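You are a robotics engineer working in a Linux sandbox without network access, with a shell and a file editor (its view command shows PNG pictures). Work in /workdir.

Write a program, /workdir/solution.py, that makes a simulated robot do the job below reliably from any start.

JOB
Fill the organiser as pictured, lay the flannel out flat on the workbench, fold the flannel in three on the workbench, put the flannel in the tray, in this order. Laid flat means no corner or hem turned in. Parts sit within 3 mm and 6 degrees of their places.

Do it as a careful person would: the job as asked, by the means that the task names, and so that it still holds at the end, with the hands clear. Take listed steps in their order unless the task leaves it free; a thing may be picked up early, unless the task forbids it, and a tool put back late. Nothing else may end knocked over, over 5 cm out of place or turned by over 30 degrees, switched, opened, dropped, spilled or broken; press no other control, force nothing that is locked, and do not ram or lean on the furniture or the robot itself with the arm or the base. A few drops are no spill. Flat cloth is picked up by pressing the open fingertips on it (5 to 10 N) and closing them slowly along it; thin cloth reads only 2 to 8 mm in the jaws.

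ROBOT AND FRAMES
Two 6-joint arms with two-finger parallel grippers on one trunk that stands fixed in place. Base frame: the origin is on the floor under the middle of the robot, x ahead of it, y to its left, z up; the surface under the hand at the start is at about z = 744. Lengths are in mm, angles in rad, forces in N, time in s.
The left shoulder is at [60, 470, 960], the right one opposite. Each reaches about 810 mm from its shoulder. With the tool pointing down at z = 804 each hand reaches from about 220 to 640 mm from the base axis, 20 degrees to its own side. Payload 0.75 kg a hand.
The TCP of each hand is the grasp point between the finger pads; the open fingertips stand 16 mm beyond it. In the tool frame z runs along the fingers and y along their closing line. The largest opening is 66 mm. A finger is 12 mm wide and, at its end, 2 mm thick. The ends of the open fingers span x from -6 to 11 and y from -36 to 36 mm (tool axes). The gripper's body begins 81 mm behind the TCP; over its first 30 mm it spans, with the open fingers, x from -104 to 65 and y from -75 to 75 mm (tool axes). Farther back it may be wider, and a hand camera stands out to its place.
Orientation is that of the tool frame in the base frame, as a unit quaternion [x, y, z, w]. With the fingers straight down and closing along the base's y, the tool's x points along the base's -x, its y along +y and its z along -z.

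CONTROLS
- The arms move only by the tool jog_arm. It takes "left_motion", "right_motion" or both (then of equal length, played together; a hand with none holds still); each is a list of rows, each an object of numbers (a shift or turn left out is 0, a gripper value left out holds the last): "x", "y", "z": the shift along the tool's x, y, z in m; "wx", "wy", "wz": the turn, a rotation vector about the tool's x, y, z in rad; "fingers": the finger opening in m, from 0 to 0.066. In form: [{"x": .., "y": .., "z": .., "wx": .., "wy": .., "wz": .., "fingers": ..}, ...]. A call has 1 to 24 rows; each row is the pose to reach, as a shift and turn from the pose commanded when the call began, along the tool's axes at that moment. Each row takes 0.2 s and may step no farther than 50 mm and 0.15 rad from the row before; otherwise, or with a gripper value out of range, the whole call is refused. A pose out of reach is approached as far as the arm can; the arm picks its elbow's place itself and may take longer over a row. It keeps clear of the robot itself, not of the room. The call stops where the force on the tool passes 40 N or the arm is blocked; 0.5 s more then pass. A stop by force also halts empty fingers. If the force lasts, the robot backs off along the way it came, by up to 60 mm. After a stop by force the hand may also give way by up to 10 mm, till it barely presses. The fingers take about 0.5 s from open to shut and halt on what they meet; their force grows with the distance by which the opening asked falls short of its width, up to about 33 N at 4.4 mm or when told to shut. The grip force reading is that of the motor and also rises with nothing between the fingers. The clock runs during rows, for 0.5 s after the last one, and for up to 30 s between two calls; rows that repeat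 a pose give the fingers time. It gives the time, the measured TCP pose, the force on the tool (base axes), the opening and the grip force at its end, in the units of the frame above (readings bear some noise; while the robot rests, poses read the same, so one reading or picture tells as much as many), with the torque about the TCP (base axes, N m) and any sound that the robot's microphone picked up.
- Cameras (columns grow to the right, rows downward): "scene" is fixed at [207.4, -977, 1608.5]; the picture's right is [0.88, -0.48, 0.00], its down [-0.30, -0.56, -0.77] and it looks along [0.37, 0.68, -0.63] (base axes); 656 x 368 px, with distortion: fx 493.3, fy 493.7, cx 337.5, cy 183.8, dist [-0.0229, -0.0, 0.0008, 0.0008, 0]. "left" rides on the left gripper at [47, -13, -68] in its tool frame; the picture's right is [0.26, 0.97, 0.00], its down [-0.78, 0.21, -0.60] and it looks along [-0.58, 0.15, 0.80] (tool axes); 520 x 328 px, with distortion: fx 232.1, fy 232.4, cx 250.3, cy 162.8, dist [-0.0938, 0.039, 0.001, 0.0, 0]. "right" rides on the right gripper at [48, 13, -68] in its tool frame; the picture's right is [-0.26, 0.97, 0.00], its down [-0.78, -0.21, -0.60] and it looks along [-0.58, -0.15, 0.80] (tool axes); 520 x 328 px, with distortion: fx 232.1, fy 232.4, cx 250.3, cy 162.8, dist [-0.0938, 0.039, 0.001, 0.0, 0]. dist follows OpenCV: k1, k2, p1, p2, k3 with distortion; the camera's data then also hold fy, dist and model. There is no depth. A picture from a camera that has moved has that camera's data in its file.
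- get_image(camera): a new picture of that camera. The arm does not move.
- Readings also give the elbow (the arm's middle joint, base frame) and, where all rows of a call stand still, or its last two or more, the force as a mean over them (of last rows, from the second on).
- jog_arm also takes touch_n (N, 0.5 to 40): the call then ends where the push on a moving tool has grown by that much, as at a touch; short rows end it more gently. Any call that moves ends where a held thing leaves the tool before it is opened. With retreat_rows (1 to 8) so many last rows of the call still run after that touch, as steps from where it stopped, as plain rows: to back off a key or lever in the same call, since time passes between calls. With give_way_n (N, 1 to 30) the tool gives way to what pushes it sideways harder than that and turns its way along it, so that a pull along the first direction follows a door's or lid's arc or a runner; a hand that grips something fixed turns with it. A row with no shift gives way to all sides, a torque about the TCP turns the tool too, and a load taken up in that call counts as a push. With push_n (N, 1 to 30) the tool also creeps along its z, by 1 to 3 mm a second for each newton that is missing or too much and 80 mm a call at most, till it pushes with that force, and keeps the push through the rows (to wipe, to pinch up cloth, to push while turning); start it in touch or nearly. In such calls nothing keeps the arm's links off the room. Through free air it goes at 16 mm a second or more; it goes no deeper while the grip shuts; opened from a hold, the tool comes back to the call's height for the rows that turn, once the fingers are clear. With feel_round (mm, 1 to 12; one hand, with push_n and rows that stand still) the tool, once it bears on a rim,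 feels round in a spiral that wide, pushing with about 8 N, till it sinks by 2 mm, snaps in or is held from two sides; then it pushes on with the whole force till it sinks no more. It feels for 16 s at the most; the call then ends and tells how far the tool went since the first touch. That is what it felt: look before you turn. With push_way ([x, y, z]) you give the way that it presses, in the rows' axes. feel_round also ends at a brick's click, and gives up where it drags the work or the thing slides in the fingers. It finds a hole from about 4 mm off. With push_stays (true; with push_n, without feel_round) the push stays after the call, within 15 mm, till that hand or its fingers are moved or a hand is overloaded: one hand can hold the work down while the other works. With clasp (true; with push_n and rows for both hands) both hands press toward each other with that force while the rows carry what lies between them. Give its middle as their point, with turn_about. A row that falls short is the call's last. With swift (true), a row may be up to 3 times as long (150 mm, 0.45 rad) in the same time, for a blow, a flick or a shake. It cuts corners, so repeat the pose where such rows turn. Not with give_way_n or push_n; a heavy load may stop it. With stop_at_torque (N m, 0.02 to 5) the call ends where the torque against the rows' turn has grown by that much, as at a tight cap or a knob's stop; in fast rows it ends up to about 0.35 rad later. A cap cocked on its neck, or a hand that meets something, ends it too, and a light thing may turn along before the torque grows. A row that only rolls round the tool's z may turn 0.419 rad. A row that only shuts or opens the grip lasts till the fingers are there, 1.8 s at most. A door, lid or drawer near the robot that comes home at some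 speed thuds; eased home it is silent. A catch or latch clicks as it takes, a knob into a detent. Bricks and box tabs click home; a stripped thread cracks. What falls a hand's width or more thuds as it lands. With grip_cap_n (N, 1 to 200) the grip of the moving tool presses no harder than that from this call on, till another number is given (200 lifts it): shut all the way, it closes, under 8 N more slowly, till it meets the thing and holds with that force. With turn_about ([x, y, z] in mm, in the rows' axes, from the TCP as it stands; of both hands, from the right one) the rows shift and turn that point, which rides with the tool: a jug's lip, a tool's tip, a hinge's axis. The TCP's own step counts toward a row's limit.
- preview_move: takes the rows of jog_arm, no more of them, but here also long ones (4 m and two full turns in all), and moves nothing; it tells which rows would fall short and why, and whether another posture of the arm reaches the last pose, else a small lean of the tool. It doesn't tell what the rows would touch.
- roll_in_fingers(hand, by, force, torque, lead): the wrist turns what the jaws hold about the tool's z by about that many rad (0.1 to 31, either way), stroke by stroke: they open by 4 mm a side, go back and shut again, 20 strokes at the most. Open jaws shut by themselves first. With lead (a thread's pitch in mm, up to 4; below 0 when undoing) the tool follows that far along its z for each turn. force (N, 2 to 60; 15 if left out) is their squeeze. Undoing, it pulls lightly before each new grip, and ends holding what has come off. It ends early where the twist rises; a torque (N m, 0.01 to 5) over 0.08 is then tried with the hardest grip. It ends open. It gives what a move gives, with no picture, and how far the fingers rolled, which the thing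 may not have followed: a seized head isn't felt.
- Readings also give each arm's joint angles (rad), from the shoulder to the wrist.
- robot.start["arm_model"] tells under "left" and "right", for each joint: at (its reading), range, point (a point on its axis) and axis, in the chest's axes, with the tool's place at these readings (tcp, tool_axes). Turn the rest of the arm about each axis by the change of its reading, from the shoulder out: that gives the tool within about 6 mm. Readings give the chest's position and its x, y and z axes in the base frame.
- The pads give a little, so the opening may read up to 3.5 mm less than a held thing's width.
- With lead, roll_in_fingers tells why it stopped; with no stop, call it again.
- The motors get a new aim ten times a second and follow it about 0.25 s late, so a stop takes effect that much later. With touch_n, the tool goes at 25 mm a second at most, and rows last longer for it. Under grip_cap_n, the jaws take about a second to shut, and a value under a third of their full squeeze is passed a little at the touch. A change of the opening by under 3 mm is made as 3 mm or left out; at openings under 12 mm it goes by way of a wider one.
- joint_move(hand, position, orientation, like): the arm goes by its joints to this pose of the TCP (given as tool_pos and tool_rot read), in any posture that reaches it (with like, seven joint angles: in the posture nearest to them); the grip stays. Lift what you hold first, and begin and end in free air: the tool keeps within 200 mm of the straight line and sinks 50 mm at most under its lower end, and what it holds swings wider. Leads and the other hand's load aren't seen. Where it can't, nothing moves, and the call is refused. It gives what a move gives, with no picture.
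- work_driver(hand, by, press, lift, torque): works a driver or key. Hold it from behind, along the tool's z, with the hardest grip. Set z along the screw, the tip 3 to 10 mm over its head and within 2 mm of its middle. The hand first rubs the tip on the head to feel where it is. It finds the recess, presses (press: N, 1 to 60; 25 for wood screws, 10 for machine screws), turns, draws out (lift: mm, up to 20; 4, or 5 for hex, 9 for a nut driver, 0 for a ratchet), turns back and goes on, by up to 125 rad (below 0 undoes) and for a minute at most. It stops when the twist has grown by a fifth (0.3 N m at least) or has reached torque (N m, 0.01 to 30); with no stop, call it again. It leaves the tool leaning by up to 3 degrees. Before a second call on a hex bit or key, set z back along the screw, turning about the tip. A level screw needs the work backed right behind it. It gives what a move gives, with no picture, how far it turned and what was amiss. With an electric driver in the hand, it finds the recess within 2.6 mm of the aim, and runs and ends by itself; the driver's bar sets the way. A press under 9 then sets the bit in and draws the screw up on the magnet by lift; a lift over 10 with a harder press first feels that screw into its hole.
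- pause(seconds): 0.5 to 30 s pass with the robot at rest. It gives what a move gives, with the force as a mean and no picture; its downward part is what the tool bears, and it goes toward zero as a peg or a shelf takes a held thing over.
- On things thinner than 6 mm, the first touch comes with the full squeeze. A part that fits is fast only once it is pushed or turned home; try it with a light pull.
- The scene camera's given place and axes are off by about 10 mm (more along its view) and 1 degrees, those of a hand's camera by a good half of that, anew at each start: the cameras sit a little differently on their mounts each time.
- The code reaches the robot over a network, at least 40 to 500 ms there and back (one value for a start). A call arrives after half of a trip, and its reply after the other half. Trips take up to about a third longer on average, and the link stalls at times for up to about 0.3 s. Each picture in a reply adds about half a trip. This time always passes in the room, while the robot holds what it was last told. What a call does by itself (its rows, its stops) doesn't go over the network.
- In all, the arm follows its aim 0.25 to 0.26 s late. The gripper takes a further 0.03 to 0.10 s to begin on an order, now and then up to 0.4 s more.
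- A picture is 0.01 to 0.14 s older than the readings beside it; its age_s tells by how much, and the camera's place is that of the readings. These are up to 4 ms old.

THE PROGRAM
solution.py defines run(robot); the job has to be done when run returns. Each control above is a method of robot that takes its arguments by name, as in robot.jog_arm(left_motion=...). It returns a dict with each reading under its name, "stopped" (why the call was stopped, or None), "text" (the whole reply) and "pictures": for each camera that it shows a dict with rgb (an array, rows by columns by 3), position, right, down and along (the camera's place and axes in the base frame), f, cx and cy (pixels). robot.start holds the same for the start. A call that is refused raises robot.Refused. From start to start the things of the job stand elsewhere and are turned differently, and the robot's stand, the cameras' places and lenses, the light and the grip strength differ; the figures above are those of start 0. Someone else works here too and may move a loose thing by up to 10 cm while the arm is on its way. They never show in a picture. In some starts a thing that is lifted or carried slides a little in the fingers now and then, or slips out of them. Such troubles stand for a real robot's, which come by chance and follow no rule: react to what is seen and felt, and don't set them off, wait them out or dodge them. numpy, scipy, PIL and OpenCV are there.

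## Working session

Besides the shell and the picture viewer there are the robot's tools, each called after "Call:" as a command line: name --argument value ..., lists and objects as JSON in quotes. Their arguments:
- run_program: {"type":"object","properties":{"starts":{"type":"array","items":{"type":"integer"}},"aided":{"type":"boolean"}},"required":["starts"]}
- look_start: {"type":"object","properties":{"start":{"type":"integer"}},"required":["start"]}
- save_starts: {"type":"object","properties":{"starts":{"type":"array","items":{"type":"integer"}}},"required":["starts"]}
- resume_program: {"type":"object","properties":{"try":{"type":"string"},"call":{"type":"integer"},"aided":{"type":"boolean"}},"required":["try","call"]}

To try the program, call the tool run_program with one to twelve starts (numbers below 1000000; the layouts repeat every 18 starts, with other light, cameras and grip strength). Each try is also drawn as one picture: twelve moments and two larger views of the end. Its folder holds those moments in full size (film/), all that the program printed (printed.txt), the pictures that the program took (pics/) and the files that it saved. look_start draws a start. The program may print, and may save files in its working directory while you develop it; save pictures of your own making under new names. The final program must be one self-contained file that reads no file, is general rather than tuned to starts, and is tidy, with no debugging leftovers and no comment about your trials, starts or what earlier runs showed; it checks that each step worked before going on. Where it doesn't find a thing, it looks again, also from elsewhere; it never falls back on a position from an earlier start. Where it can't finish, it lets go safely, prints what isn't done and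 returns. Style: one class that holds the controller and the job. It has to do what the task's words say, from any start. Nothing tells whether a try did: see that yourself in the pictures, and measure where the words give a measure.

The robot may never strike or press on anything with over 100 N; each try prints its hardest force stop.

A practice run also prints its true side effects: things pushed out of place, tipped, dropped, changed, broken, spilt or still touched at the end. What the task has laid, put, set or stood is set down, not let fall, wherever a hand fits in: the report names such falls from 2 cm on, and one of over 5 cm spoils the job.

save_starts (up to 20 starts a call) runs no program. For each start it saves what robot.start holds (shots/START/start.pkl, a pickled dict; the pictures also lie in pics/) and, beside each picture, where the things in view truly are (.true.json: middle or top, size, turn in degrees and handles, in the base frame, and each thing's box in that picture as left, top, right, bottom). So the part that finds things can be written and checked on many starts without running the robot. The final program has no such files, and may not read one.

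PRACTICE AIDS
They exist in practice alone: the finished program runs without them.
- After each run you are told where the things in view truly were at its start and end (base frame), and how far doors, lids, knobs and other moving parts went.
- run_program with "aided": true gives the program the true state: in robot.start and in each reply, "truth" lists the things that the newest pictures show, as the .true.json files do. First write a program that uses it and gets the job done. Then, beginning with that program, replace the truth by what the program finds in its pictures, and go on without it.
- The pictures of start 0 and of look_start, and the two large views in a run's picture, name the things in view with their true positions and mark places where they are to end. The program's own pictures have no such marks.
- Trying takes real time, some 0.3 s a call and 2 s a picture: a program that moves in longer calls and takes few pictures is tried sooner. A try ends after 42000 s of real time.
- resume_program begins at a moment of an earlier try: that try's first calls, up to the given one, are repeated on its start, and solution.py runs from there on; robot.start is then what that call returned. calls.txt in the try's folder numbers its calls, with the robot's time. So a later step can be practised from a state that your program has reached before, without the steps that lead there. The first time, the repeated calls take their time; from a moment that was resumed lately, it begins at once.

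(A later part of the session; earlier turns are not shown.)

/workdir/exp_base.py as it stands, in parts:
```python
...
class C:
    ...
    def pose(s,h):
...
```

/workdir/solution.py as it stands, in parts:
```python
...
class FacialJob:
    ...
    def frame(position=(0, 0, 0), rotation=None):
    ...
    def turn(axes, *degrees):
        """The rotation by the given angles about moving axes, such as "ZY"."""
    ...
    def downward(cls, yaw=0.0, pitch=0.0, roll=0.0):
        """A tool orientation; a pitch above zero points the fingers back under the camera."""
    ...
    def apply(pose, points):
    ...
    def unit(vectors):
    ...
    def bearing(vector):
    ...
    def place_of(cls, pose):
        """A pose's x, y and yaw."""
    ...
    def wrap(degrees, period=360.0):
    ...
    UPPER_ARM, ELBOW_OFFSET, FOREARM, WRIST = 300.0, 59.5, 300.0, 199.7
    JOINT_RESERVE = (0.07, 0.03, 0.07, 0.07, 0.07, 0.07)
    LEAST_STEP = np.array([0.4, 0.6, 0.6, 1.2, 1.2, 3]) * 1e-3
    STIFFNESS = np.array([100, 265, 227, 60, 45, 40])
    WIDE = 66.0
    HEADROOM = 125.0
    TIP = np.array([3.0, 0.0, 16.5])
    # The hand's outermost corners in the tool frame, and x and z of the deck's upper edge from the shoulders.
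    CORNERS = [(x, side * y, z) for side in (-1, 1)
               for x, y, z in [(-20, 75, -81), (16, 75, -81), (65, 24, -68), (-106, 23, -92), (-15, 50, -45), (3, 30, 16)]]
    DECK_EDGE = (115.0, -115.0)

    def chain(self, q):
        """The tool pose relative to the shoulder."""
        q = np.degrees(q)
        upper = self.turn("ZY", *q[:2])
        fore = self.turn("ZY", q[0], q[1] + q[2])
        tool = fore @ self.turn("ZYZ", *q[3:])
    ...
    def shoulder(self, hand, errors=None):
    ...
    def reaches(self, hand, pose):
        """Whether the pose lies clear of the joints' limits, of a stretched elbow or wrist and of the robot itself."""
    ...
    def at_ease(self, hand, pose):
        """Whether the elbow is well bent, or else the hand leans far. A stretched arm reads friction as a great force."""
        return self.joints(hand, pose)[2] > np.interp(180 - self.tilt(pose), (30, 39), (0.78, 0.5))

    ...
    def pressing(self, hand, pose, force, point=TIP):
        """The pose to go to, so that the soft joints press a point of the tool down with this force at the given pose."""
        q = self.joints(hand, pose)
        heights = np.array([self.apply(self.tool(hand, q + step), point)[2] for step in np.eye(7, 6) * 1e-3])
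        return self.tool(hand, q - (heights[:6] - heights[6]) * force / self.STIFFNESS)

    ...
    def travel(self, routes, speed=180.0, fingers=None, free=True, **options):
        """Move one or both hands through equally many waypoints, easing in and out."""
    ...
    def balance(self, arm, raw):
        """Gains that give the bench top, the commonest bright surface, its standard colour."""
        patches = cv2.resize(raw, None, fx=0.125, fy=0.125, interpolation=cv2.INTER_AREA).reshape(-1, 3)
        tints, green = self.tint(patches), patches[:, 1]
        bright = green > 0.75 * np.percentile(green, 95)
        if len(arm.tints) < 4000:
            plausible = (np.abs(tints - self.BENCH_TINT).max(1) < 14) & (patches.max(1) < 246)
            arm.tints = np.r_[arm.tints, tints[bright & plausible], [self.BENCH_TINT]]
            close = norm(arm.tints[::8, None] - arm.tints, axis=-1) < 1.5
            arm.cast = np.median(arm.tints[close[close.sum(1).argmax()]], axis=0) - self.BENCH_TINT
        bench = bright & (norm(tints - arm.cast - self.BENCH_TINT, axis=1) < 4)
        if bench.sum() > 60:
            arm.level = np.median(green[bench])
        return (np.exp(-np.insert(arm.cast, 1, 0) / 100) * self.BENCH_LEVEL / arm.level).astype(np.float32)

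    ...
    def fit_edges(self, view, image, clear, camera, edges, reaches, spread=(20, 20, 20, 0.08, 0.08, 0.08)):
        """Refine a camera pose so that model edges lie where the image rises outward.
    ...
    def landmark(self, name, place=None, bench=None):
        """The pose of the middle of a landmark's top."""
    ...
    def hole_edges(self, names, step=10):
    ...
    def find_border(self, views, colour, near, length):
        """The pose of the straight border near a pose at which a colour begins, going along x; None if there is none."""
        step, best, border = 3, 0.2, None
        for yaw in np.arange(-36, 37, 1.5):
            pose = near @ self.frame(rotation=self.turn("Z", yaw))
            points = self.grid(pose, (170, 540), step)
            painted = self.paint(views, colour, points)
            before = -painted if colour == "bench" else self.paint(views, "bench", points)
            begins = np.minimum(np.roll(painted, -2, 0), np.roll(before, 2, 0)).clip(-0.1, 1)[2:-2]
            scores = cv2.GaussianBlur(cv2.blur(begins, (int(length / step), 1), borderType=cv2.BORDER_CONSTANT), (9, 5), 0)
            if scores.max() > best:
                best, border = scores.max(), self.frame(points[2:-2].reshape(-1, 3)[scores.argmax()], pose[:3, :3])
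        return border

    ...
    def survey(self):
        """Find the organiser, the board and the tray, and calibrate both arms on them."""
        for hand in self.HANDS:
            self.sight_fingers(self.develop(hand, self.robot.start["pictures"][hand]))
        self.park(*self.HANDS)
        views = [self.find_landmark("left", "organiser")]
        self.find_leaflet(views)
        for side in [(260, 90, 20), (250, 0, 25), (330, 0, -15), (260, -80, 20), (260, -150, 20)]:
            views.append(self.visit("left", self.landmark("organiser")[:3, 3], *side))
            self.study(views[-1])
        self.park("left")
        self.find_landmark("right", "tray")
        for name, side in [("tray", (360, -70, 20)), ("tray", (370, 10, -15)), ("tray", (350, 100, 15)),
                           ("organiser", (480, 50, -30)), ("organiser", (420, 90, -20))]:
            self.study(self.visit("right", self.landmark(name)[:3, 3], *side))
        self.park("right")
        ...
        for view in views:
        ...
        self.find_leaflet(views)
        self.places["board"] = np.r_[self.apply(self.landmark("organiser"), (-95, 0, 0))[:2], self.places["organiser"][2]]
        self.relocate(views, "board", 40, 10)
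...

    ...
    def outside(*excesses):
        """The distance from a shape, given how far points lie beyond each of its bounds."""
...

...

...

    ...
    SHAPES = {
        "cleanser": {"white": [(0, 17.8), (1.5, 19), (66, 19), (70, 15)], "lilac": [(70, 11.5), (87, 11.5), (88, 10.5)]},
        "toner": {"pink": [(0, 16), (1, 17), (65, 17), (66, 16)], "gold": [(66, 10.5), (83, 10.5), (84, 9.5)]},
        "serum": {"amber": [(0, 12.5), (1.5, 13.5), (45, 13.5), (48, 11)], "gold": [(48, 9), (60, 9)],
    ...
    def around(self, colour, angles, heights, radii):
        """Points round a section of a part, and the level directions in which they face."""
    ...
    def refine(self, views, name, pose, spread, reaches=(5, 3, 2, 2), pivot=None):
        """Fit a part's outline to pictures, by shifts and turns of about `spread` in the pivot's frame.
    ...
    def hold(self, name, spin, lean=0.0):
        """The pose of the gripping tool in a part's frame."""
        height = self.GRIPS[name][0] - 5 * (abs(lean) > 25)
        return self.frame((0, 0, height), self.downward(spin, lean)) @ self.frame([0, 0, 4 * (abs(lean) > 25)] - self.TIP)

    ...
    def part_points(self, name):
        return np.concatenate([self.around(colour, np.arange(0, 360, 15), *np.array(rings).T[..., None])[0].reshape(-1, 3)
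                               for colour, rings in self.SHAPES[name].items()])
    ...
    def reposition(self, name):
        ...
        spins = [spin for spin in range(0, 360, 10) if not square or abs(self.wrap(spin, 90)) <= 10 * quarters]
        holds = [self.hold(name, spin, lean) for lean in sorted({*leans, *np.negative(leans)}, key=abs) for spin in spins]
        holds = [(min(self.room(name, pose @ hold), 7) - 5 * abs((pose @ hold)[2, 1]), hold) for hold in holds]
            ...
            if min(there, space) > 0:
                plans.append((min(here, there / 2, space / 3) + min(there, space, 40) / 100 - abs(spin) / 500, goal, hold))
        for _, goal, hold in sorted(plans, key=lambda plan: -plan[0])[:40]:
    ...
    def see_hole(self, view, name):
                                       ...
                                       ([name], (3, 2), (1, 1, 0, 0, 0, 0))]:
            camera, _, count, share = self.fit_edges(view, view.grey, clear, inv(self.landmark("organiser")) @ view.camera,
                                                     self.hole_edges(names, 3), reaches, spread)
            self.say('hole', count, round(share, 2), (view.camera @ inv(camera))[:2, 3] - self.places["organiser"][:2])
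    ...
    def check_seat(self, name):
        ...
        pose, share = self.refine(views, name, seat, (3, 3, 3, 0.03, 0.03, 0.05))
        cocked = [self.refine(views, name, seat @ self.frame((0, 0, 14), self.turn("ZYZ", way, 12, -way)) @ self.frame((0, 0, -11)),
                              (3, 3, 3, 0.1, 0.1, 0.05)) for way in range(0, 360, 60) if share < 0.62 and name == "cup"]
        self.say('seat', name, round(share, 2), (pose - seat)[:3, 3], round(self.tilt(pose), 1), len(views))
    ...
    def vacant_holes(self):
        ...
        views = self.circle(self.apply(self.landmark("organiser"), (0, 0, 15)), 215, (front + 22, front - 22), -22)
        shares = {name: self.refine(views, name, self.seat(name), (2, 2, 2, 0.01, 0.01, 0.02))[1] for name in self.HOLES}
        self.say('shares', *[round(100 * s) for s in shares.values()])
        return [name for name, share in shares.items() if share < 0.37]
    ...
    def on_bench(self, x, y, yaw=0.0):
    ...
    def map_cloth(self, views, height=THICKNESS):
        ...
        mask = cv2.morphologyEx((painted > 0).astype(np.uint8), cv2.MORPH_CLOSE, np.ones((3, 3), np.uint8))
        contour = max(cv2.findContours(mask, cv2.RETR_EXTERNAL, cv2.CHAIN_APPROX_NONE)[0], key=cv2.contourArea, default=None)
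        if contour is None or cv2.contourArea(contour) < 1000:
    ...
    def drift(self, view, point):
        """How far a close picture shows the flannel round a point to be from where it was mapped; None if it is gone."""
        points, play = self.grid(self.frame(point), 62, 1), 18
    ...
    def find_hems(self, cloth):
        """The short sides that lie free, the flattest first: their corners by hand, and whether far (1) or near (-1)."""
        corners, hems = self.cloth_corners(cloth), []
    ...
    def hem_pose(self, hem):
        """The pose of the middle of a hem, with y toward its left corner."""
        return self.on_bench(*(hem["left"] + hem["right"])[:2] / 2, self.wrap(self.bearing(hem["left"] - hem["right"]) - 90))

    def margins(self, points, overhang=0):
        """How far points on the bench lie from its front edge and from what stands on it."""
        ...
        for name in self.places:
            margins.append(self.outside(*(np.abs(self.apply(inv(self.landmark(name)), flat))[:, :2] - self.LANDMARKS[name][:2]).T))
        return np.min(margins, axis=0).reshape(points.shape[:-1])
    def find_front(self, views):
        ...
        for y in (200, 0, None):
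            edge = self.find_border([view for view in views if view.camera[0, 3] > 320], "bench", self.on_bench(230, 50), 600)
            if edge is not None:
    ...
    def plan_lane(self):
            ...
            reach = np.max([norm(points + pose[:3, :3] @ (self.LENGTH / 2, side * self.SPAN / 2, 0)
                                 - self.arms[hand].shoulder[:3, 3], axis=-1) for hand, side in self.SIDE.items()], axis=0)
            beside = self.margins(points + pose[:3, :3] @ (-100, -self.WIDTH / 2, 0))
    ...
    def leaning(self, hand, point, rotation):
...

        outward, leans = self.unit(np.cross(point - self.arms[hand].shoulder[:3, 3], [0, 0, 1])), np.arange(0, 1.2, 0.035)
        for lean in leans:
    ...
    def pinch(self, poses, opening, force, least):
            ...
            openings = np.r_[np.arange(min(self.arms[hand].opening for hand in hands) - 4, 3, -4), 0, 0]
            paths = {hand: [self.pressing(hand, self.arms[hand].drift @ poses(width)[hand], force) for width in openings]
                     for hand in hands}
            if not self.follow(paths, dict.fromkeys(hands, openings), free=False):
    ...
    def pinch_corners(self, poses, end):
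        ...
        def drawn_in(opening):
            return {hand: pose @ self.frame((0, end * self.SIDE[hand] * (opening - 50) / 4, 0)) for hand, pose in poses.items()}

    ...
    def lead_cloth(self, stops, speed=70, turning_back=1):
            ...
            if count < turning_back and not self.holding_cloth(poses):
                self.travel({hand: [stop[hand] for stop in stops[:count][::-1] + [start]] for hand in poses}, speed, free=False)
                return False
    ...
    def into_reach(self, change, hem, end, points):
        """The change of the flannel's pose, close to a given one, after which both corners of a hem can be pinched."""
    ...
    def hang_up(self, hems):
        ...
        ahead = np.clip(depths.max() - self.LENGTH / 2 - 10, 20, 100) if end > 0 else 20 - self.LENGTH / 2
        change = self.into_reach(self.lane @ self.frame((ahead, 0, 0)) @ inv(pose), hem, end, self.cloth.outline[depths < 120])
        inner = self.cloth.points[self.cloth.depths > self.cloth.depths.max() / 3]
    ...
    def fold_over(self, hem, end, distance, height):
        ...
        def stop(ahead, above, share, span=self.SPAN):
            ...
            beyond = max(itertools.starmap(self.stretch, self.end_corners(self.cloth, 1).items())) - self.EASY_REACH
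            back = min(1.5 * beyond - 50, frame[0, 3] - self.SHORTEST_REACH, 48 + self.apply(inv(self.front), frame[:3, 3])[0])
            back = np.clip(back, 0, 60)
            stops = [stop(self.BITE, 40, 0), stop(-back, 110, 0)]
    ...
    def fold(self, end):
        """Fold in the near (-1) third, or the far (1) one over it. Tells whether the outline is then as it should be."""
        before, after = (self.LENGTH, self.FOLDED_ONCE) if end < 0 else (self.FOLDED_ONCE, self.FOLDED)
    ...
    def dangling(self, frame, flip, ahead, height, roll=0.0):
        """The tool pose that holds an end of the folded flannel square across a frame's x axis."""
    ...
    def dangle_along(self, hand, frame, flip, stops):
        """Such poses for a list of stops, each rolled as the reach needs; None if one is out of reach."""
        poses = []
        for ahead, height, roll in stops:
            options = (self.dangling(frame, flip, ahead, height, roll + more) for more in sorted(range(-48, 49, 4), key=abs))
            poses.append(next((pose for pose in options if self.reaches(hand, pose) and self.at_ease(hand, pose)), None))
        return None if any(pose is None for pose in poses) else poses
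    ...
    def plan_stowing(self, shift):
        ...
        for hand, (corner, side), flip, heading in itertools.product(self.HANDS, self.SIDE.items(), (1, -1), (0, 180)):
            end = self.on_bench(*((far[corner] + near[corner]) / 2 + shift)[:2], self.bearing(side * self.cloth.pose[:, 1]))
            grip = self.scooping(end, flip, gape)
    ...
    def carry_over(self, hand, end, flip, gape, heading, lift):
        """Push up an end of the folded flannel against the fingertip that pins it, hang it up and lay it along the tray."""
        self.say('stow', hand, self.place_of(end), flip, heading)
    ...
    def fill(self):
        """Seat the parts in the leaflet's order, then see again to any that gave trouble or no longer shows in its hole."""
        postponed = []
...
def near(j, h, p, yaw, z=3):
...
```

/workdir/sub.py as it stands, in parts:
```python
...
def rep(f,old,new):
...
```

```bash
cd /workdir && cp -r src tmp/src_053 && python3 - <<'EOF'
from sub import *
R=[
('20','''    CORNERS = [(x, side * y, z) for side in (-1, 1)
               for x, y, z in [(-20, 75, -81), (16, 75, -81), (65, 24, -68), (-106, 23, -92), (-15, 50, -45), (3, 30, 16)]]''',
'''    CORNERS = [(x, side * y, z) for side in (-1, 1) for x, y, z in
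               [(-20, 75, -81), (16, 75, -81), (65, 24, -68), (-106, 23, -92), (-15, 50, -45), (3, 30, 16)]]'''),
('20','Whether the elbow is well bent, or else the hand leans far. A stretched arm reads friction as a great force.','Whether the elbow is well bent or the hand leans far. A stretched arm reads friction as a great force.'),
('20','The pose to go to, so that the soft joints press a point of the tool down with this force at the given pose.','The pose to go to, so that the soft joints press a point of the tool down with a force at the given pose.'),
('40','The pose of the straight border near a pose at which a colour begins, going along x; None if there is none.','The pose of the straight border near a pose at which a colour begins, going along x; or None.'),
('40','''            scores = cv2.GaussianBlur(cv2.blur(begins, (int(length / step), 1), borderType=cv2.BORDER_CONSTANT), (9, 5), 0)''',
'''            scores = cv2.blur(begins, (int(length / step), 1), borderType=cv2.BORDER_CONSTANT)
            scores = cv2.GaussianBlur(scores, (9, 5), 0)'''),
('40','''np.r_[self.apply(self.landmark("organiser"), (-95, 0, 0))[:2], self.places["organiser"][2]]''','''self.place_of(self.landmark("organiser") @ self.frame((-95, 0, 0)))'''),
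('50','''(70, 15)], "lilac"''','''(70, 15)],
                     "lilac"'''),
('60','''        height = self.GRIPS[name][0] - 5 * (abs(lean) > 25)
        return self.frame((0, 0, height), self.downward(spin, lean)) @ self.frame([0, 0, 4 * (abs(lean) > 25)] - self.TIP)''',
'''        lower, deeper = (5, 4) if abs(lean) > 25 else (0, 0)
        tips = self.frame((0, 0, self.GRIPS[name][0] - lower), self.downward(spin, lean))
        return tips @ self.frame([0, 0, deeper] - self.TIP)'''),
('60','''        return np.concatenate([self.around(colour, np.arange(0, 360, 15), *np''','''        angles = np.arange(0, 360, 15)
        return np.concatenate([self.around(colour, angles, *np'''),
('60','''        holds = [self.hold(name, spin, lean) for lean in sorted({*leans, *np.negative(leans)}, key=abs) for spin in spins]''',
'''        leans = sorted({*leans, *np.negative(leans)}, key=abs)
        holds = [self.hold(name, spin, lean) for lean in leans for spin in spins]'''),
('60','''                plans.append((min(here, there / 2, space / 3) + min(there, space, 40) / 100 - abs(spin) / 500, goal, hold))''',
'''                merit = min(here, there / 2, space / 3) + min(there, space, 40) / 100 - abs(spin) / 500
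                plans.append((merit, goal, hold))'''),
('60','''            camera, _, count, share = self.fit_edges(view, view.grey, clear, inv(self.landmark("organiser")) @ view.camera,
                                                     self.hole_edges(names, 3), reaches, spread)''',
'''            guess, rims = inv(self.landmark("organiser")) @ view.camera, self.hole_edges(names, 3)
            camera, _, count, share = self.fit_edges(view, view.grey, clear, guess, rims, reaches, spread)'''),
('60','''        cocked = [self.refine(views, name, seat @ self.frame((0, 0, 14), self.turn("ZYZ", way, 12, -way)) @ self.frame((0, 0, -11)),
                              (3, 3, 3, 0.1, 0.1, 0.05)) for way in range(0, 360, 60) if share < 0.62 and name == "cup"]''',
'''        jammed = [seat @ self.frame((0, 0, 14), self.turn("ZYZ", way, 12, -way)) @ self.frame((0, 0, -11))
                  for way in range(0, 360, 60) if share < 0.62 and name == "cup"]
        cocked = [self.refine(views, name, guess, (3, 3, 3, 0.1, 0.1, 0.05)) for guess in jammed]'''),
('60','''0.02))[1] for name in self.HOLES}''','''0.02))[1]
                  for name in self.HOLES}'''),
('70','''        contour = max(cv2.findContours(mask, cv2.RETR_EXTERNAL, cv2.CHAIN_APPROX_NONE)[0], key=cv2.contourArea, default=None)''',
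'''        contours = cv2.findContours(mask, cv2.RETR_EXTERNAL, cv2.CHAIN_APPROX_NONE)[0]
        contour = max(contours, key=cv2.contourArea, default=None)'''),
('70','How far a close picture shows the flannel round a point to be from where it was mapped; None if it is gone.','How far a close picture shows the flannel round a point to be off its map; None if it is gone.'),
('70','The short sides that lie free, the flattest first: their corners by hand, and whether far (1) or near (-1).','The short sides that lie free, flattest first: their corners by hand, and whether far (1) or near (-1).'),
('70','''        return self.on_bench(*(hem["left"] + hem["right"])[:2] / 2, self.wrap(self.bearing(hem["left"] - hem["right"]) - 90))''',
'''        yaw = self.wrap(self.bearing(hem["left"] - hem["right"]) - 90)
        return self.on_bench(*(hem["left"] + hem["right"])[:2] / 2, yaw)'''),
('70','''            margins.append(self.outside(*(np.abs(self.apply(inv(self.landmark(name)), flat))[:, :2] - self.LANDMARKS[name][:2]).T))''',
'''            excess = np.abs(self.apply(inv(self.landmark(name)), flat))[:, :2] - self.LANDMARKS[name][:2]
            margins.append(self.outside(*excess.T))'''),
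('70','''            edge = self.find_border([view for view in views if view.camera[0, 3] > 320], "bench", self.on_bench(230, 50), 600)''',
'''            from_above = [view for view in views if view.camera[0, 3] > 320]
            edge = self.find_border(from_above, "bench", self.on_bench(230, 50), 600)'''),
('70','''axis=-1) for hand, side in self.SIDE.items()], axis=0)''','''axis=-1)
                            for hand, side in self.SIDE.items()], axis=0)'''),
('80','''        outward, leans = self.unit(np.cross(point - self.arms[hand].shoulder[:3, 3], [0, 0, 1])), np.arange(0, 1.2, 0.035)''',
'''        outward = self.unit(np.cross(point - self.arms[hand].shoulder[:3, 3], [0, 0, 1]))
        leans = np.arange(0, 1.2, 0.035)'''),
('80','''force) for width in openings]
                     for hand in hands}''','''force)
                            for width in openings] for hand in hands}'''),
('80','''            return {hand: pose @ self.frame((0, end * self.SIDE[hand] * (opening - 50) / 4, 0)) for hand, pose in poses.items()}''',
'''            shift = end * (opening - 50) / 4
            return {hand: pose @ self.frame((0, self.SIDE[hand] * shift, 0)) for hand, pose in poses.items()}'''),
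('80','''                self.travel({hand: [stop[hand] for stop in stops[:count][::-1] + [start]] for hand in poses}, speed, free=False)''',
'''                way_back = stops[:count][::-1] + [start]
                self.travel({hand: [stop[hand] for stop in way_back] for hand in poses}, speed, free=False)'''),
('80','''        change = self.into_reach(self.lane @ self.frame((ahead, 0, 0)) @ inv(pose), hem, end, self.cloth.outline[depths < 120])''',
'''        goal = self.lane @ self.frame((ahead, 0, 0))
        change = self.into_reach(goal @ inv(pose), hem, end, self.cloth.outline[depths < 120])'''),
('80','''            back = min(1.5 * beyond - 50, frame[0, 3] - self.SHORTEST_REACH, 48 + self.apply(inv(self.front), frame[:3, 3])[0])
            back = np.clip(back, 0, 60)''','''            from_edge = self.apply(inv(self.front), frame[:3, 3])[0]
            back = np.clip(min(1.5 * beyond - 50, frame[0, 3] - self.SHORTEST_REACH, 48 + from_edge), 0, 60)'''),
('80','Fold in the near (-1) third, or the far (1) one over it. Tells whether the outline is then as it should be.','Fold in the near (-1) third, or the far (1) one over it. Tells whether the outline is then right.'),
('85','''        poses = []
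        for ahead, height, roll in stops:
            options = (self.dangling(frame, flip, ahead, height, roll + more) for more in sorted(range(-48, 49, 4), key=abs))
            poses.append(next((pose for pose in options if self.reaches(hand, pose) and self.at_ease(hand, pose)), None))''',
'''        poses, extras = [], sorted(range(-48, 49, 4), key=abs)
        for ahead, height, roll in stops:
            options = (self.dangling(frame, flip, ahead, height, roll + extra) for extra in extras)
            usable = (pose for pose in options if self.reaches(hand, pose) and self.at_ease(hand, pose))
            poses.append(next(usable, None))'''),
('85','''            end = self.on_bench(*((far[corner] + near[corner]) / 2 + shift)[:2], self.bearing(side * self.cloth.pose[:, 1]))''',
'''            x, y, _ = (far[corner] + near[corner]) / 2 + shift
            end = self.on_bench(x, y, self.bearing(side * self.cloth.pose[:, 1]))'''),
('85','Push up an end of the folded flannel against the fingertip that pins it, hang it up and lay it along the tray.','Push up an end of the folded flannel against the fingertip that pins it, lift it and lay it in the tray.'),
('90',"Seat the parts in the leaflet's order, then see again to any that gave trouble or no longer shows in its hole.","Seat the parts in the leaflet's order, then see again to any that gave trouble or is not in its hole."),
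]
for f,a,b in R: rep(f,a,b)
EOF
python3 build.py && grep -nE '^.{121,}$' solution.py; grep -n "say\|mark(\|truth\|open(" solution.py | grep -v landmark; sed -n '/def hue/,/def match/p' src/50* ; sed -n 1,26p src/50*
```

```text
2085:        """Do the job. Whatever ends it early, say what is left undone and let go."""
    def hue(self, view, colour):
        """From -1 to 1, how much each pixel has a colour; a mirror has none."""
        if colour == "mirror":
            return np.zeros_like(view.grey)
        if colour not in view.hues:
            ranges = self.COLOURS[colour]
            middle = sum(ranges[0]) / 2
            angle = middle + self.wrap(np.degrees(np.arctan2(view.blue, view.red)) - middle)
            margins = [np.minimum(channel - low, high - channel) / min((high - low) / 4, 8)
                       for channel, (low, high) in zip((angle, np.hypot(view.red, view.blue), view.grey), ranges)]
            view.hues[colour] = np.clip(np.min(margins, axis=0), -1, 1)
        return view.hues[colour]

    def around(self, colour, angles, heights, radii):
        """Points round a section of a part, and the level directions in which they face."""
        angles, heights, radii = np.broadcast_arrays(np.radians(angles), heights, radii)
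        rim = facing = np.stack([np.cos(angles), np.sin(angles), 0 * angles], -1)
        if colour == self.SQUARE:
            rim = rim / norm(rim, 24, axis=-1, keepdims=True)
            facing = self.unit(rim ** 23)
        return rim * radii[..., None] + heights[..., None] * [0, 0, 1], facing

    def skin(self, name):
        """Patches of points all over a part, as (colour, weight, points, normals)."""
        patches, sections = [], list(self.SHAPES[name].items())
        shares, angles = (np.arange(48) + 0.5) / 48, np.arange(48) * 137.5
        for (colour, rings), above in itertools.zip_longest(sections, sections[1:]):
            heights, radii = np.array(rings, float).T
            low, high = max(heights[0], self.sunk(name)), heights[-1]
            z = low + shares * (high - low)
            patches.append((colour, 2 * radii.max() * (high - low),
                            *self.around(colour, angles, z, np.interp(z, heights, radii))))
            for z, inner, outer, way in [(high, above[1][0][1] if above else 0, radii[-1], 1),
                                         (0, 0, radii[0] * (low == 0), -1)]:
                if outer > inner:
                    points = self.around(colour, angles, z, np.sqrt(inner ** 2 + shares * (outer ** 2 - inner ** 2)))[0]
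                    patches.append((colour, outer ** 2 - inner ** 2, points, np.tile([0.0, 0, way], (48, 1))))
        return [patch for patch in patches if patch[0] != "mirror"]

    def match(self, views, name, poses):

    # ------------------------------------------------------------------ seeing the parts

    # Each part as a stack of coloured sections, each a list of rings (height, radius), from the foot up.
    SHAPES = {
        "cleanser": {"white": [(0, 17.8), (1.5, 19), (66, 19), (70, 15)],
                     "lilac": [(70, 11.5), (87, 11.5), (88, 10.5)]},
        "toner": {"pink": [(0, 16), (1, 17), (65, 17), (66, 16)], "gold": [(66, 10.5), (83, 10.5), (84, 9.5)]},
        "serum": {"amber": [(0, 12.5), (1.5, 13.5), (45, 13.5), (48, 11)], "gold": [(48, 9), (60, 9)],
                  "black": [(60, 5.8), (76, 5.8), (78, 4)]},
        "clay pot": {"green": [(0, 24), (1.5, 25), (33, 25)], "white": [(33, 25.5), (45, 25.5), (46, 24.5)]},
        "cup": {"teal": [(0, 21), (41, 25.6), (42, 25.2)]},
        "eye balm": {"blue": [(0, 15.5), (1.5, 16.5), (31, 16.5)], "mirror": [(31, 17), (41, 17), (42, 16)]},
    }
    # The section that is square, and the one whose foot shows so little that its label's edge has to help.
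    SQUARE, FAINT = "pink", "amber"
    ANY_WAY = (5, 5, 5, 0.2, 0.2, 0.2)
    # The range of each colour in the angle of its tint, the strength of its tint, and grey.
    COLOURS = {"white": ((-400, 400), (-8, 7), (95, 300)), "black": ((-400, 400), (-30, 45), (-50, 80)),
               "lilac": ((46, 78), (16, 54), (60, 300)), "pink": ((2, 40), (11, 90), (62, 300)),
               "gold": ((-90, -25), (26, 150), (30, 300)), "amber": ((-48, 22), (6, 150), (8, 105)),
               "green": ((-160, -112), (18, 160), (25, 300)), "teal": ((160, 194), (36, 400), (5, 300)),
               "blue": ((96, 140), (22, 300), (15, 300)), "flannel": ((44, 82), (34, 140), (22, 300)),
               "bench": ((-84, -50), (10.5, 26), (100, 235)), "paper": ((-400, 400), (-10, 10.5), (140, 300))}
    # Labels and their print as boxes: lower and upper edge, half of the angle spanned, and how much lighter they are.
    LABELS = {"cleanser": [(24.5, 65, 72, 0.07), (53.3, 54.7, 72, -0.2), (57, 61, 43, -0.18), (47, 51.5, 23, -0.3),
```

```bash
cd /workdir && cp solution.py tmp/solution_before.py && python3 build.py && cmp solution.py tmp/solution_before.py && wc solution.py && python3 -c "import solution; print('ok')"
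```

```text
  2096  14120 120189 solution.py
ok
```

```bash
cd /workdir && sed -n 1,420p solution.py
```

```text
"""Fill the facial organiser, then spread the flannel, fold it in three and put it in the tray.

Lengths are in mm and poses are 4x4 matrices in the base frame. Joint angles are in rad; other
angles are in degrees.
"""
import functools
import itertools
import re
from types import SimpleNamespace

import cv2
import numpy as np
from numpy.linalg import inv, norm
from scipy.spatial.transform import Rotation


class FacialJob:
    """The controller of both arms and the job that it does."""

    class Trouble(Exception):
        """Something that keeps the job from going on."""

    def __init__(self, robot):
        self.robot = robot
        start = robot.start
        self.bench = 744.0
        self.places, self.parts, self.sightings, self.seated = {}, {}, [], []
        self.held = self.grasp = self.front = self.lane = self.cloth = None
        self.done = 0
        self.arms = {}
        for hand in self.HANDS:
            model = start["arm_model"][hand]
            self.arms[hand] = SimpleNamespace(
                shoulder=self.frame(np.round(np.add(start["chest position"], model["point"][1]))),
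                limits=np.array(model["range"])[self.JOINTS] + np.outer(self.JOINT_RESERVE, (1, -1)),
                errors=np.zeros(17), lead=np.zeros((2, 6)),
                aim_unsure=True, drift=np.eye(4), tints=np.empty((0, 2)), cast=np.zeros(2), level=self.BENCH_LEVEL)
        self.read(start)
        for hand, arm in self.arms.items():
            arm.aim = self.aim_for(arm, arm.q, 0)
            arm.mount = inv(arm.read) @ self.given_camera(start["pictures"][hand])

    @classmethod
    def given_camera(cls, picture):
        axes = np.column_stack([picture["right"], picture["down"], picture["along"]])
        return cls.frame(picture["position"], Rotation.from_matrix(axes).as_matrix())

    # ------------------------------------------------------------------ geometry

    @staticmethod
    def frame(position=(0, 0, 0), rotation=None):
        pose = np.eye(4)
        pose[:3, 3] = position
        if rotation is not None:
            pose[:3, :3] = rotation
        return pose

    @staticmethod
    def turn(axes, *degrees):
        """The rotation by the given angles about moving axes, such as "ZY"."""
        return Rotation.from_euler(axes, degrees, degrees=True).as_matrix().reshape(3, 3)

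    @classmethod
    def twist(cls, vector):
        """The pose for a shift and a rotation vector."""
        return cls.frame(vector[:3], Rotation.from_rotvec(vector[3:]).as_matrix())

    @staticmethod
    def untwist(pose):
        return np.r_[pose[:3, 3], Rotation.from_matrix(pose[:3, :3]).as_rotvec()]

    @classmethod
    def between(cls, first, second, share):
        return first @ cls.twist(cls.untwist(inv(first) @ second) * share)

    @classmethod
    def raised(cls, pose, height):
        return cls.frame((0, 0, height)) @ pose

    @classmethod
    def downward(cls, yaw=0.0, pitch=0.0, roll=0.0):
        """A tool orientation; a pitch above zero points the fingers back under the camera."""
        return cls.turn("ZYX", yaw, pitch, roll) @ np.diag([-1.0, 1.0, -1.0])

    @staticmethod
    def apply(pose, points):
        return np.asarray(points, float) @ pose[:3, :3].T + pose[:3, 3]

    @staticmethod
    def unit(vectors):
        return vectors / np.maximum(norm(vectors, axis=-1, keepdims=True), 1e-9)

    @staticmethod
    def bearing(vector):
        return float(np.degrees(np.arctan2(vector[1], vector[0])))

    @classmethod
    def place_of(cls, pose):
        """A pose's x, y and yaw."""
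        return np.r_[pose[:2, 3], cls.bearing(pose[:, 0])]

    @staticmethod
    def wrap(degrees, period=360.0):
        return (degrees + period / 2) % period - period / 2

    @staticmethod
    def solve(misfit, start, softness, spread, rounds=3):
        """Robust Gauss-Newton. The unknowns are expected within `spread` of zero.

        Gives the unknowns and the information that the misfit holds about them.
        """
        x = np.array(start, float)
        for _ in range(rounds):
            base = misfit(x)
            slope = np.array([misfit(x + d) - base for d in np.diag(spread * 1e-3)]).T / (spread * 1e-3)
            weighted = slope.T / (1 + (base / softness) ** 2)
            information = weighted @ slope
            x -= np.linalg.solve(information + np.diag(spread ** -2.0), weighted @ base + x / spread ** 2)
        return x, information

    # ------------------------------------------------------------------ arms

    HANDS = ("left", "right")
    SIDE = {"left": 1, "right": -1}
    JOINTS = [0, 1, 3, 4, 5, 6]
    JOINT_SIGN = {"left": np.array([-1, 1, 1, -1, 1, -1]), "right": np.ones(6)}
    UPPER_ARM, ELBOW_OFFSET, FOREARM, WRIST = 300.0, 59.5, 300.0, 199.7
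    JOINT_RESERVE = (0.07, 0.03, 0.07, 0.07, 0.07, 0.07)
    LEAST_STEP = np.array([0.4, 0.6, 0.6, 1.2, 1.2, 3]) * 1e-3
    STIFFNESS = np.array([100, 265, 227, 60, 45, 40])
    WIDE = 66.0
    HEADROOM = 125.0
    TIP = np.array([3.0, 0.0, 16.5])
    # The hand's outermost corners in the tool frame, and x and z of the deck's upper edge from the shoulders.
    CORNERS = [(x, side * y, z) for side in (-1, 1) for x, y, z in
               [(-20, 75, -81), (16, 75, -81), (65, 24, -68), (-106, 23, -92), (-15, 50, -45), (3, 30, 16)]]
    DECK_EDGE = (115.0, -115.0)

    def chain(self, q):
        """The tool pose relative to the shoulder."""
        q = np.degrees(q)
        upper = self.turn("ZY", *q[:2])
        fore = self.turn("ZY", q[0], q[1] + q[2])
        tool = fore @ self.turn("ZYZ", *q[3:])
        elbow = upper @ [self.ELBOW_OFFSET, 0, self.UPPER_ARM]
        return self.frame(elbow + fore[:, 2] * self.FOREARM + tool[:, 2] * self.WRIST, tool)

    def unchain(self, pose):
        """The joint angles for a tool pose relative to the shoulder; stretched if it is too far."""
        wrist = pose[:3, 3] - self.WRIST * pose[:3, 2]
        upper, fore = np.hypot(self.ELBOW_OFFSET, self.UPPER_ARM), self.FOREARM
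        crook = np.arctan2(self.ELBOW_OFFSET, self.UPPER_ARM)
        bend = np.arccos(np.clip((wrist @ wrist - upper ** 2 - fore ** 2) / (2 * upper * fore), -1, 1))
        waist = np.arctan2(wrist[1], wrist[0])
        lean = np.arctan2(norm(wrist[:2]), wrist[2]) - np.arctan2(fore * np.sin(bend), upper + fore * np.cos(bend))
        rest = self.turn("ZY", *np.degrees([waist, lean + bend])).T @ pose[:3, :3]
        return np.array([waist, lean - crook, bend + crook, np.arctan2(rest[1, 2], rest[0, 2]),
                         np.arccos(np.clip(rest[2, 2], -1, 1)), np.arctan2(rest[2, 1], -rest[2, 0])])

    def shoulder(self, hand, errors=None):
        errors = self.arms[hand].errors if errors is None else errors
        return self.arms[hand].shoulder @ self.twist(np.r_[errors[12:17], 0])

    def mount(self, hand, errors=None):
        """The pose of the hand's camera in its tool frame."""
        errors = self.arms[hand].errors if errors is None else errors
        return self.arms[hand].mount @ self.twist(errors[6:12])

    def tool(self, hand, q=None, errors=None):
        """The calibrated tool pose for joint readings, by default the present ones."""
        arm = self.arms[hand]
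        errors = arm.errors if errors is None else errors
        return self.shoulder(hand, errors) @ self.chain((arm.q if q is None else q) + errors[:6])

    def joints(self, hand, pose):
        """The joint readings at which the tool truly has this pose."""
        return self.unchain(inv(self.shoulder(hand)) @ pose) - self.arms[hand].errors[:6]

    def clears_deck(self, hand, pose):
        """Whether the hand keeps off the deck that the arms stand on, both truly and as the robot reads it."""
        places = inv(self.arms[hand].shoulder) @ pose, self.chain(self.joints(hand, pose))
        return all((self.apply(place, self.CORNERS)[:, ::2] > self.DECK_EDGE).any(1).all() for place in places)

    def reaches(self, hand, pose):
        """Whether the pose lies clear of the joints' limits, of a stretched elbow or wrist and of the robot itself."""
        q, limits = self.joints(hand, pose), self.arms[hand].limits
        body = self.apply(pose, [(0, 0, 0), (0, 0, -self.WRIST), (-30, 0, -110)]) - self.arms[hand].shoulder[:3, 3]
        return bool(np.all(q > limits[:, 0]) and np.all(q < limits[:, 1])
                    and 0.4 < q[2] < 2.62 and q[4] > 0.35 and abs(q[3]) < 1.9
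                    and norm(body[:, :2], axis=1).min() > 150 and self.clears_deck(hand, pose))

    def at_ease(self, hand, pose):
        """Whether the elbow is well bent or the hand leans far. A stretched arm reads friction as a great force."""
        return self.joints(hand, pose)[2] > np.interp(180 - self.tilt(pose), (30, 39), (0.78, 0.5))

    def allows(self, hand, pose):
        """Whether the robot itself finds that the arm can go to a pose from above."""
        arm, rows, last = self.arms[hand], [], np.zeros(6)
        for stop in self.line(hand, self.tool(hand), self.raised(pose, 100), np.linspace(0.2, 1, 5)) + [pose]:
            move = self.untwist(inv(arm.aim) @ self.aim_for(arm, self.joints(hand, stop), 0))
            if norm(move[3:] - last[3:]) > np.pi:
                move[3:] *= 1 - 2 * np.pi / norm(move[3:])
            rows, last = rows + [self.row(move)], move
        short = re.search(r"short: row ([\d, ]+)", self.robot.preview_move(**{hand + "_motion": rows})["text"])
        return not short or str(len(rows)) not in short[1]

    def pressing(self, hand, pose, force, point=TIP):
        """The pose to go to, so that the soft joints press a point of the tool down with a force at the given pose."""
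        q = self.joints(hand, pose)
        heights = np.array([self.apply(self.tool(hand, q + step), point)[2] for step in np.eye(7, 6) * 1e-3])
        return self.tool(hand, q - (heights[:6] - heights[6]) * force / self.STIFFNESS)

    def read(self, reply):
        """Take over the readings of a reply."""
        for hand, arm in self.arms.items():
            arm.read = self.frame(reply[hand + "_tool_pos"],
                                  Rotation.from_quat(reply[hand + "_tool_rot"]).as_matrix())
            arm.posture = list(reply[hand + "_joint angles"])
            motors = np.array(arm.posture)[self.JOINTS] * self.JOINT_SIGN[hand]
            derived = self.unchain(inv(arm.shoulder) @ arm.read)
            arm.q = derived if np.abs(derived - motors).max() < 0.02 else motors
            arm.opening = reply[hand + "_opening"]
            arm.force = np.array(reply[hand + "_contact_force"], float)

    @staticmethod
    def row(move):
        return dict(zip(("x", "y", "z", "wx", "wy", "wz"), map(float, move * [1e-3, 1e-3, 1e-3, 1, 1, 1])))

    def anchor(self, hand):
        """Set the robot's commanded pose to the arm's aim, since a stop changes it by an unknown amount."""
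        arm = self.arms[hand]
        try:
            reply = self.robot.joint_move(hand=hand, position=arm.aim[:3, 3].tolist(), like=arm.posture,
                                          orientation=Rotation.from_matrix(arm.aim[:3, :3]).as_quat().tolist())
        except self.robot.Refused:
            arm.aim = self.aim_for(arm, arm.q, 0)
            return
        self.read(reply)
        arm.aim_unsure = bool(reply["stopped"])

    def send(self, aims, fingers=None, **options):
        """Play lists of aims (uncalibrated poses, by hand). Gives why it was stopped, or None."""
        for hand in aims:
            if self.arms[hand].aim_unsure:
                self.anchor(hand)
        fingers = fingers or {}
        count = len(next(iter(aims.values())))
        steps, last = [], {hand: self.arms[hand].aim for hand in aims}
        for k in range(count):
            moves = [self.untwist(inv(last[hand]) @ aims[hand][k]) for hand in aims]
            cuts = int(max(max(norm(m[:3]) / 48, norm(m[3:]) / 0.145) for m in moves)) + 1
            steps += [(k, {hand: self.between(last[hand], aims[hand][k], cut / cuts) for hand in aims})
                      for cut in range(1, cuts + 1)]
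            last = steps[-1][1]
        for first in range(0, len(steps), 24):
            batch, motions = steps[first:first + 24], {}
            for hand in aims:
                rows = motions[hand + "_motion"] = []
                for k, poses in batch:
                    rows.append(self.row(self.untwist(inv(self.arms[hand].aim) @ poses[hand])))
                    if hand in fingers:
                        opening = np.broadcast_to(fingers[hand], count)[k]
                        rows[-1]["fingers"] = float(np.clip(opening, 0, self.WIDE)) / 1000
            reply = self.robot.jog_arm(**motions, **options)
            self.read(reply)
            for hand, arm in self.arms.items():
                astray = bool(reply["stopped"]) or f"{hand} hand out of reach" in reply["text"]
                arm.aim_unsure |= astray
                if hand in aims:
                    arm.aim = self.aim_for(arm, arm.q, 0) if astray else batch[-1][1][hand]
            if reply["stopped"] or "out of reach" in reply["text"]:
                return reply["stopped"] or "out of reach"
        return None

    def aim_for(self, arm, q, way):
        """The aim that brings the joints to these readings against weight and friction, going the given ways."""
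        reach = np.sin(q[1])
        sag = np.array([0, 14.3 + 14.2 * reach, 7.3, 0, 0, 0])
        friction = np.array([2.4, 11.1 + 8.8 * reach, 7.6, 4.2, 4.4, 3.5])
        learnt = (arm.lead[0] * (1 - way) + arm.lead[1] * (1 + way)) / 2
        return arm.shoulder @ self.chain(q + (way * friction - sag) / 1000 + learnt)

    def follow(self, paths, fingers=None, free=True, **options):
        """Lead the tools through calibrated poses. What is left over after a move through free air is learnt."""
        aims, ends = {}, {}
        for hand, path in paths.items():
            arm = self.arms[hand]
            aims[hand], before, way = [], arm.q, np.zeros(6)
            for pose in path:
                q = self.joints(hand, pose)
                moves = np.abs(q - before) > self.LEAST_STEP
                way, before = np.where(moves, np.sign(q - before), way), np.where(moves, q, before)
                aims[hand].append(self.aim_for(arm, q, way))
            ends[hand] = q, way
        stopped = self.send(aims, fingers, **options)
        for hand, (q, way) in ends.items():
            arm = self.arms[hand]
            if free and not arm.aim_unsure and np.abs(q - arm.q).max() < 0.025:
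                share = np.where([way < 0, way > 0], 0.35, 0.15 * np.abs(way))
                arm.lead = np.clip(arm.lead + share * np.clip(q - arm.q, -0.015, 0.015), -0.03, 0.03)
        return stopped

    def line(self, hand, start, goal, shares):
        """Poses on a straight line, turning the way round that the wrist can go."""
        first, last = self.joints(hand, start), self.joints(hand, goal)
        return [self.frame(start[:3, 3] + (goal[:3, 3] - start[:3, 3]) * share,
                           self.tool(hand, first + (last - first) * share)[:3, :3]) for share in shares]

    def travel(self, routes, speed=180.0, fingers=None, free=True, **options):
        """Move one or both hands through equally many waypoints, easing in and out."""
        routes = {hand: [self.tool(hand)] + list(route) for hand, route in routes.items()}
        spans = []
        for hand, route in routes.items():
            q = np.array([self.joints(hand, pose) for pose in route])
            lengths = norm(np.diff([pose[:3, 3] for pose in route], axis=0), axis=1)
            spans.append(np.maximum(lengths / (speed * 0.2), np.abs(np.diff(q, axis=0)).max(1) / 0.125))
        marks = np.r_[0, np.cumsum(np.max(spans, axis=0) + 1e-6)]
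        count = int(marks[-1]) + (1 if marks[-1] < 0.5 else 2)
        pace = np.minimum(np.minimum(np.arange(count) + 1, np.arange(count)[::-1] + 0.6), 2.0)
        progress = np.interp(np.cumsum(pace) / pace.sum() * marks[-1], marks, np.arange(len(marks)))
        legs = np.minimum(progress.astype(int), len(marks) - 2)
        paths = {hand: [pose for leg in np.unique(legs)
                        for pose in self.line(hand, route[leg], route[leg + 1], progress[legs == leg] - leg)]
                 for hand, route in routes.items()}
        return self.follow(paths, fingers, free, **options)

    def move(self, hand, *route, speed=180.0, opening=None, free=True, **options):
        fingers = None if opening is None else {hand: opening}
        return self.travel({hand: route}, speed, fingers, free, **options)

    def settle(self, goals, within=1.0, point=TIP, tries=6):
        """Nudge the tools till a point on them lies over its goal; the height counts less."""
        for _ in range(tries):
            astray = {hand: [goal] for hand, goal in goals.items()
                      if norm((self.apply(goal, point) - self.apply(self.tool(hand), point)) * [1, 1, 0.4]) > within}
            if not astray or self.follow(astray):
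                break

    def grip(self, openings, rows=1, **options):
        """Move the fingers evenly to the openings while the arms hold still."""
        fingers = {hand: np.linspace(self.arms[hand].opening, opening, rows + 1)[1:]
                   for hand, opening in openings.items()}
        return self.send({hand: [self.arms[hand].aim] * rows for hand in openings}, fingers, **options)
    # ------------------------------------------------------------------ pictures

    BENCH_TINT = np.array([6.0, -14.0])
    BENCH_LEVEL = 180.0
    BORDER = 14

    @staticmethod
    def tint(rgb):
        """Red and blue against green, in per cent on a log scale."""
        logs = np.log(np.maximum(rgb, 0) + 6)
        return 100 * (logs[..., ::2] - logs[..., 1:2])

    def look(self, hand):
        return self.develop(hand, self.robot.get_image(camera=hand)["pictures"][hand])

    def develop(self, hand, picture):
        """Straighten a hand's picture and balance its colours on the bench top."""
        arm = self.arms[hand]
        raw = np.asarray(picture["rgb"], np.float32)
        lens = np.array([[picture["f"], 0, picture["cx"]], [0, picture.get("fy", picture["f"]), picture["cy"]],
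                         [0, 0, 1]])
        matrix = lens + [[0, 0, self.BORDER], [0, 0, self.BORDER], [0, 0, 0]]
        size = (raw.shape[1] + 2 * self.BORDER, raw.shape[0] + 2 * self.BORDER)
        maps = cv2.initUndistortRectifyMap(lens, np.array(picture.get("dist", [0] * 5), float), None, matrix,
                                           size, cv2.CV_32FC1)
        rgb = cv2.remap(raw, *maps, cv2.INTER_CUBIC, borderMode=cv2.BORDER_REPLICATE).clip(0, 255)
        framed = cv2.remap(np.ones(raw.shape[:2], np.float32), *maps, cv2.INTER_LINEAR) > 0.99
        rgb = cv2.GaussianBlur(rgb * self.balance(arm, raw), (0, 0), 0.6)
        tint = self.tint(cv2.GaussianBlur(rgb, (0, 0), 0.6))
        view = SimpleNamespace(hand=hand, q=arm.q, opening=arm.opening, matrix=matrix, rgb=rgb, grey=rgb.mean(2),
                               red=tint[..., 0].copy(), blue=tint[..., 1].copy(), framed=framed, hues={})
        self.locate_view(view)
        return view

    def balance(self, arm, raw):
        """Gains that give the bench top, the commonest bright surface, its standard colour."""
        patches = cv2.resize(raw, None, fx=0.125, fy=0.125, interpolation=cv2.INTER_AREA).reshape(-1, 3)
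        tints, green = self.tint(patches), patches[:, 1]
        bright = green > 0.75 * np.percentile(green, 95)
        if len(arm.tints) < 4000:
            plausible = (np.abs(tints - self.BENCH_TINT).max(1) < 14) & (patches.max(1) < 246)
            arm.tints = np.r_[arm.tints, tints[bright & plausible], [self.BENCH_TINT]]
            close = norm(arm.tints[::8, None] - arm.tints, axis=-1) < 1.5
            arm.cast = np.median(arm.tints[close[close.sum(1).argmax()]], axis=0) - self.BENCH_TINT
        bench = bright & (norm(tints - arm.cast - self.BENCH_TINT, axis=1) < 4)
        if bench.sum() > 60:
            arm.level = np.median(green[bench])
        return (np.exp(-np.insert(arm.cast, 1, 0) / 100) * self.BENCH_LEVEL / arm.level).astype(np.float32)

    def locate_view(self, view):
        """Work out where a picture was taken from, and which of its pixels the fingers leave clear."""
        view.camera = self.tool(view.hand, view.q) @ self.mount(view.hand)
        hidden = (~view.framed).astype(np.uint8)
        blade = [(-2, 0, 17), (8, 0, 17), (8, 2.5, 17), (-27, 7, -54), (22, 7, -54), (22, 33, -54), (-27, 33, -54)]
        root = [(17, 20, -24), (18, 32, -28), (21, 43, -42), (23, 45, -56), (-40, 45, -80), (-40, -6, -80),
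                (-20, 40, -30), (0, -6, -75)]
        for side, corners in itertools.product((-1, 1), (blade, root)):
            points = (np.array(corners) + [0, view.opening / 2, 0]) * [1, side, 1]
            pixels = self.project(view, points, self.mount(view.hand))
            cv2.fillConvexPoly(hidden, cv2.convexHull(np.round(pixels).astype(np.int32)), 1)
        view.clear = 1 - cv2.dilate(hidden, np.ones((5, 5), np.uint8)).astype(np.float32)

    def project(self, view, points, camera=None):
        camera = view.camera if camera is None else camera
        seen = (points - camera[:3, 3]) @ camera[:3, :3]
        return seen[..., :2] / np.maximum(seen[..., 2:], 2) * np.diag(view.matrix)[:2] + view.matrix[:2, 2]

    def rays(self, view, pixels):
        pixels = np.asarray(pixels, float)
        flat = np.concatenate([pixels, np.ones(pixels.shape[:-1] + (1,))], -1)
        return self.unit(flat @ (view.camera[:3, :3] @ inv(view.matrix)).T)

    @staticmethod
    def sample(image, pixels):
        """Image values at pixels of any array shape; zero outside of the image."""
        flat = np.clip(pixels, -1e4, 1e4).reshape(-1, 2).astype(np.float32)
        padded = np.resize(flat, (len(flat) // 1024 + 1, 1024, 2))
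```

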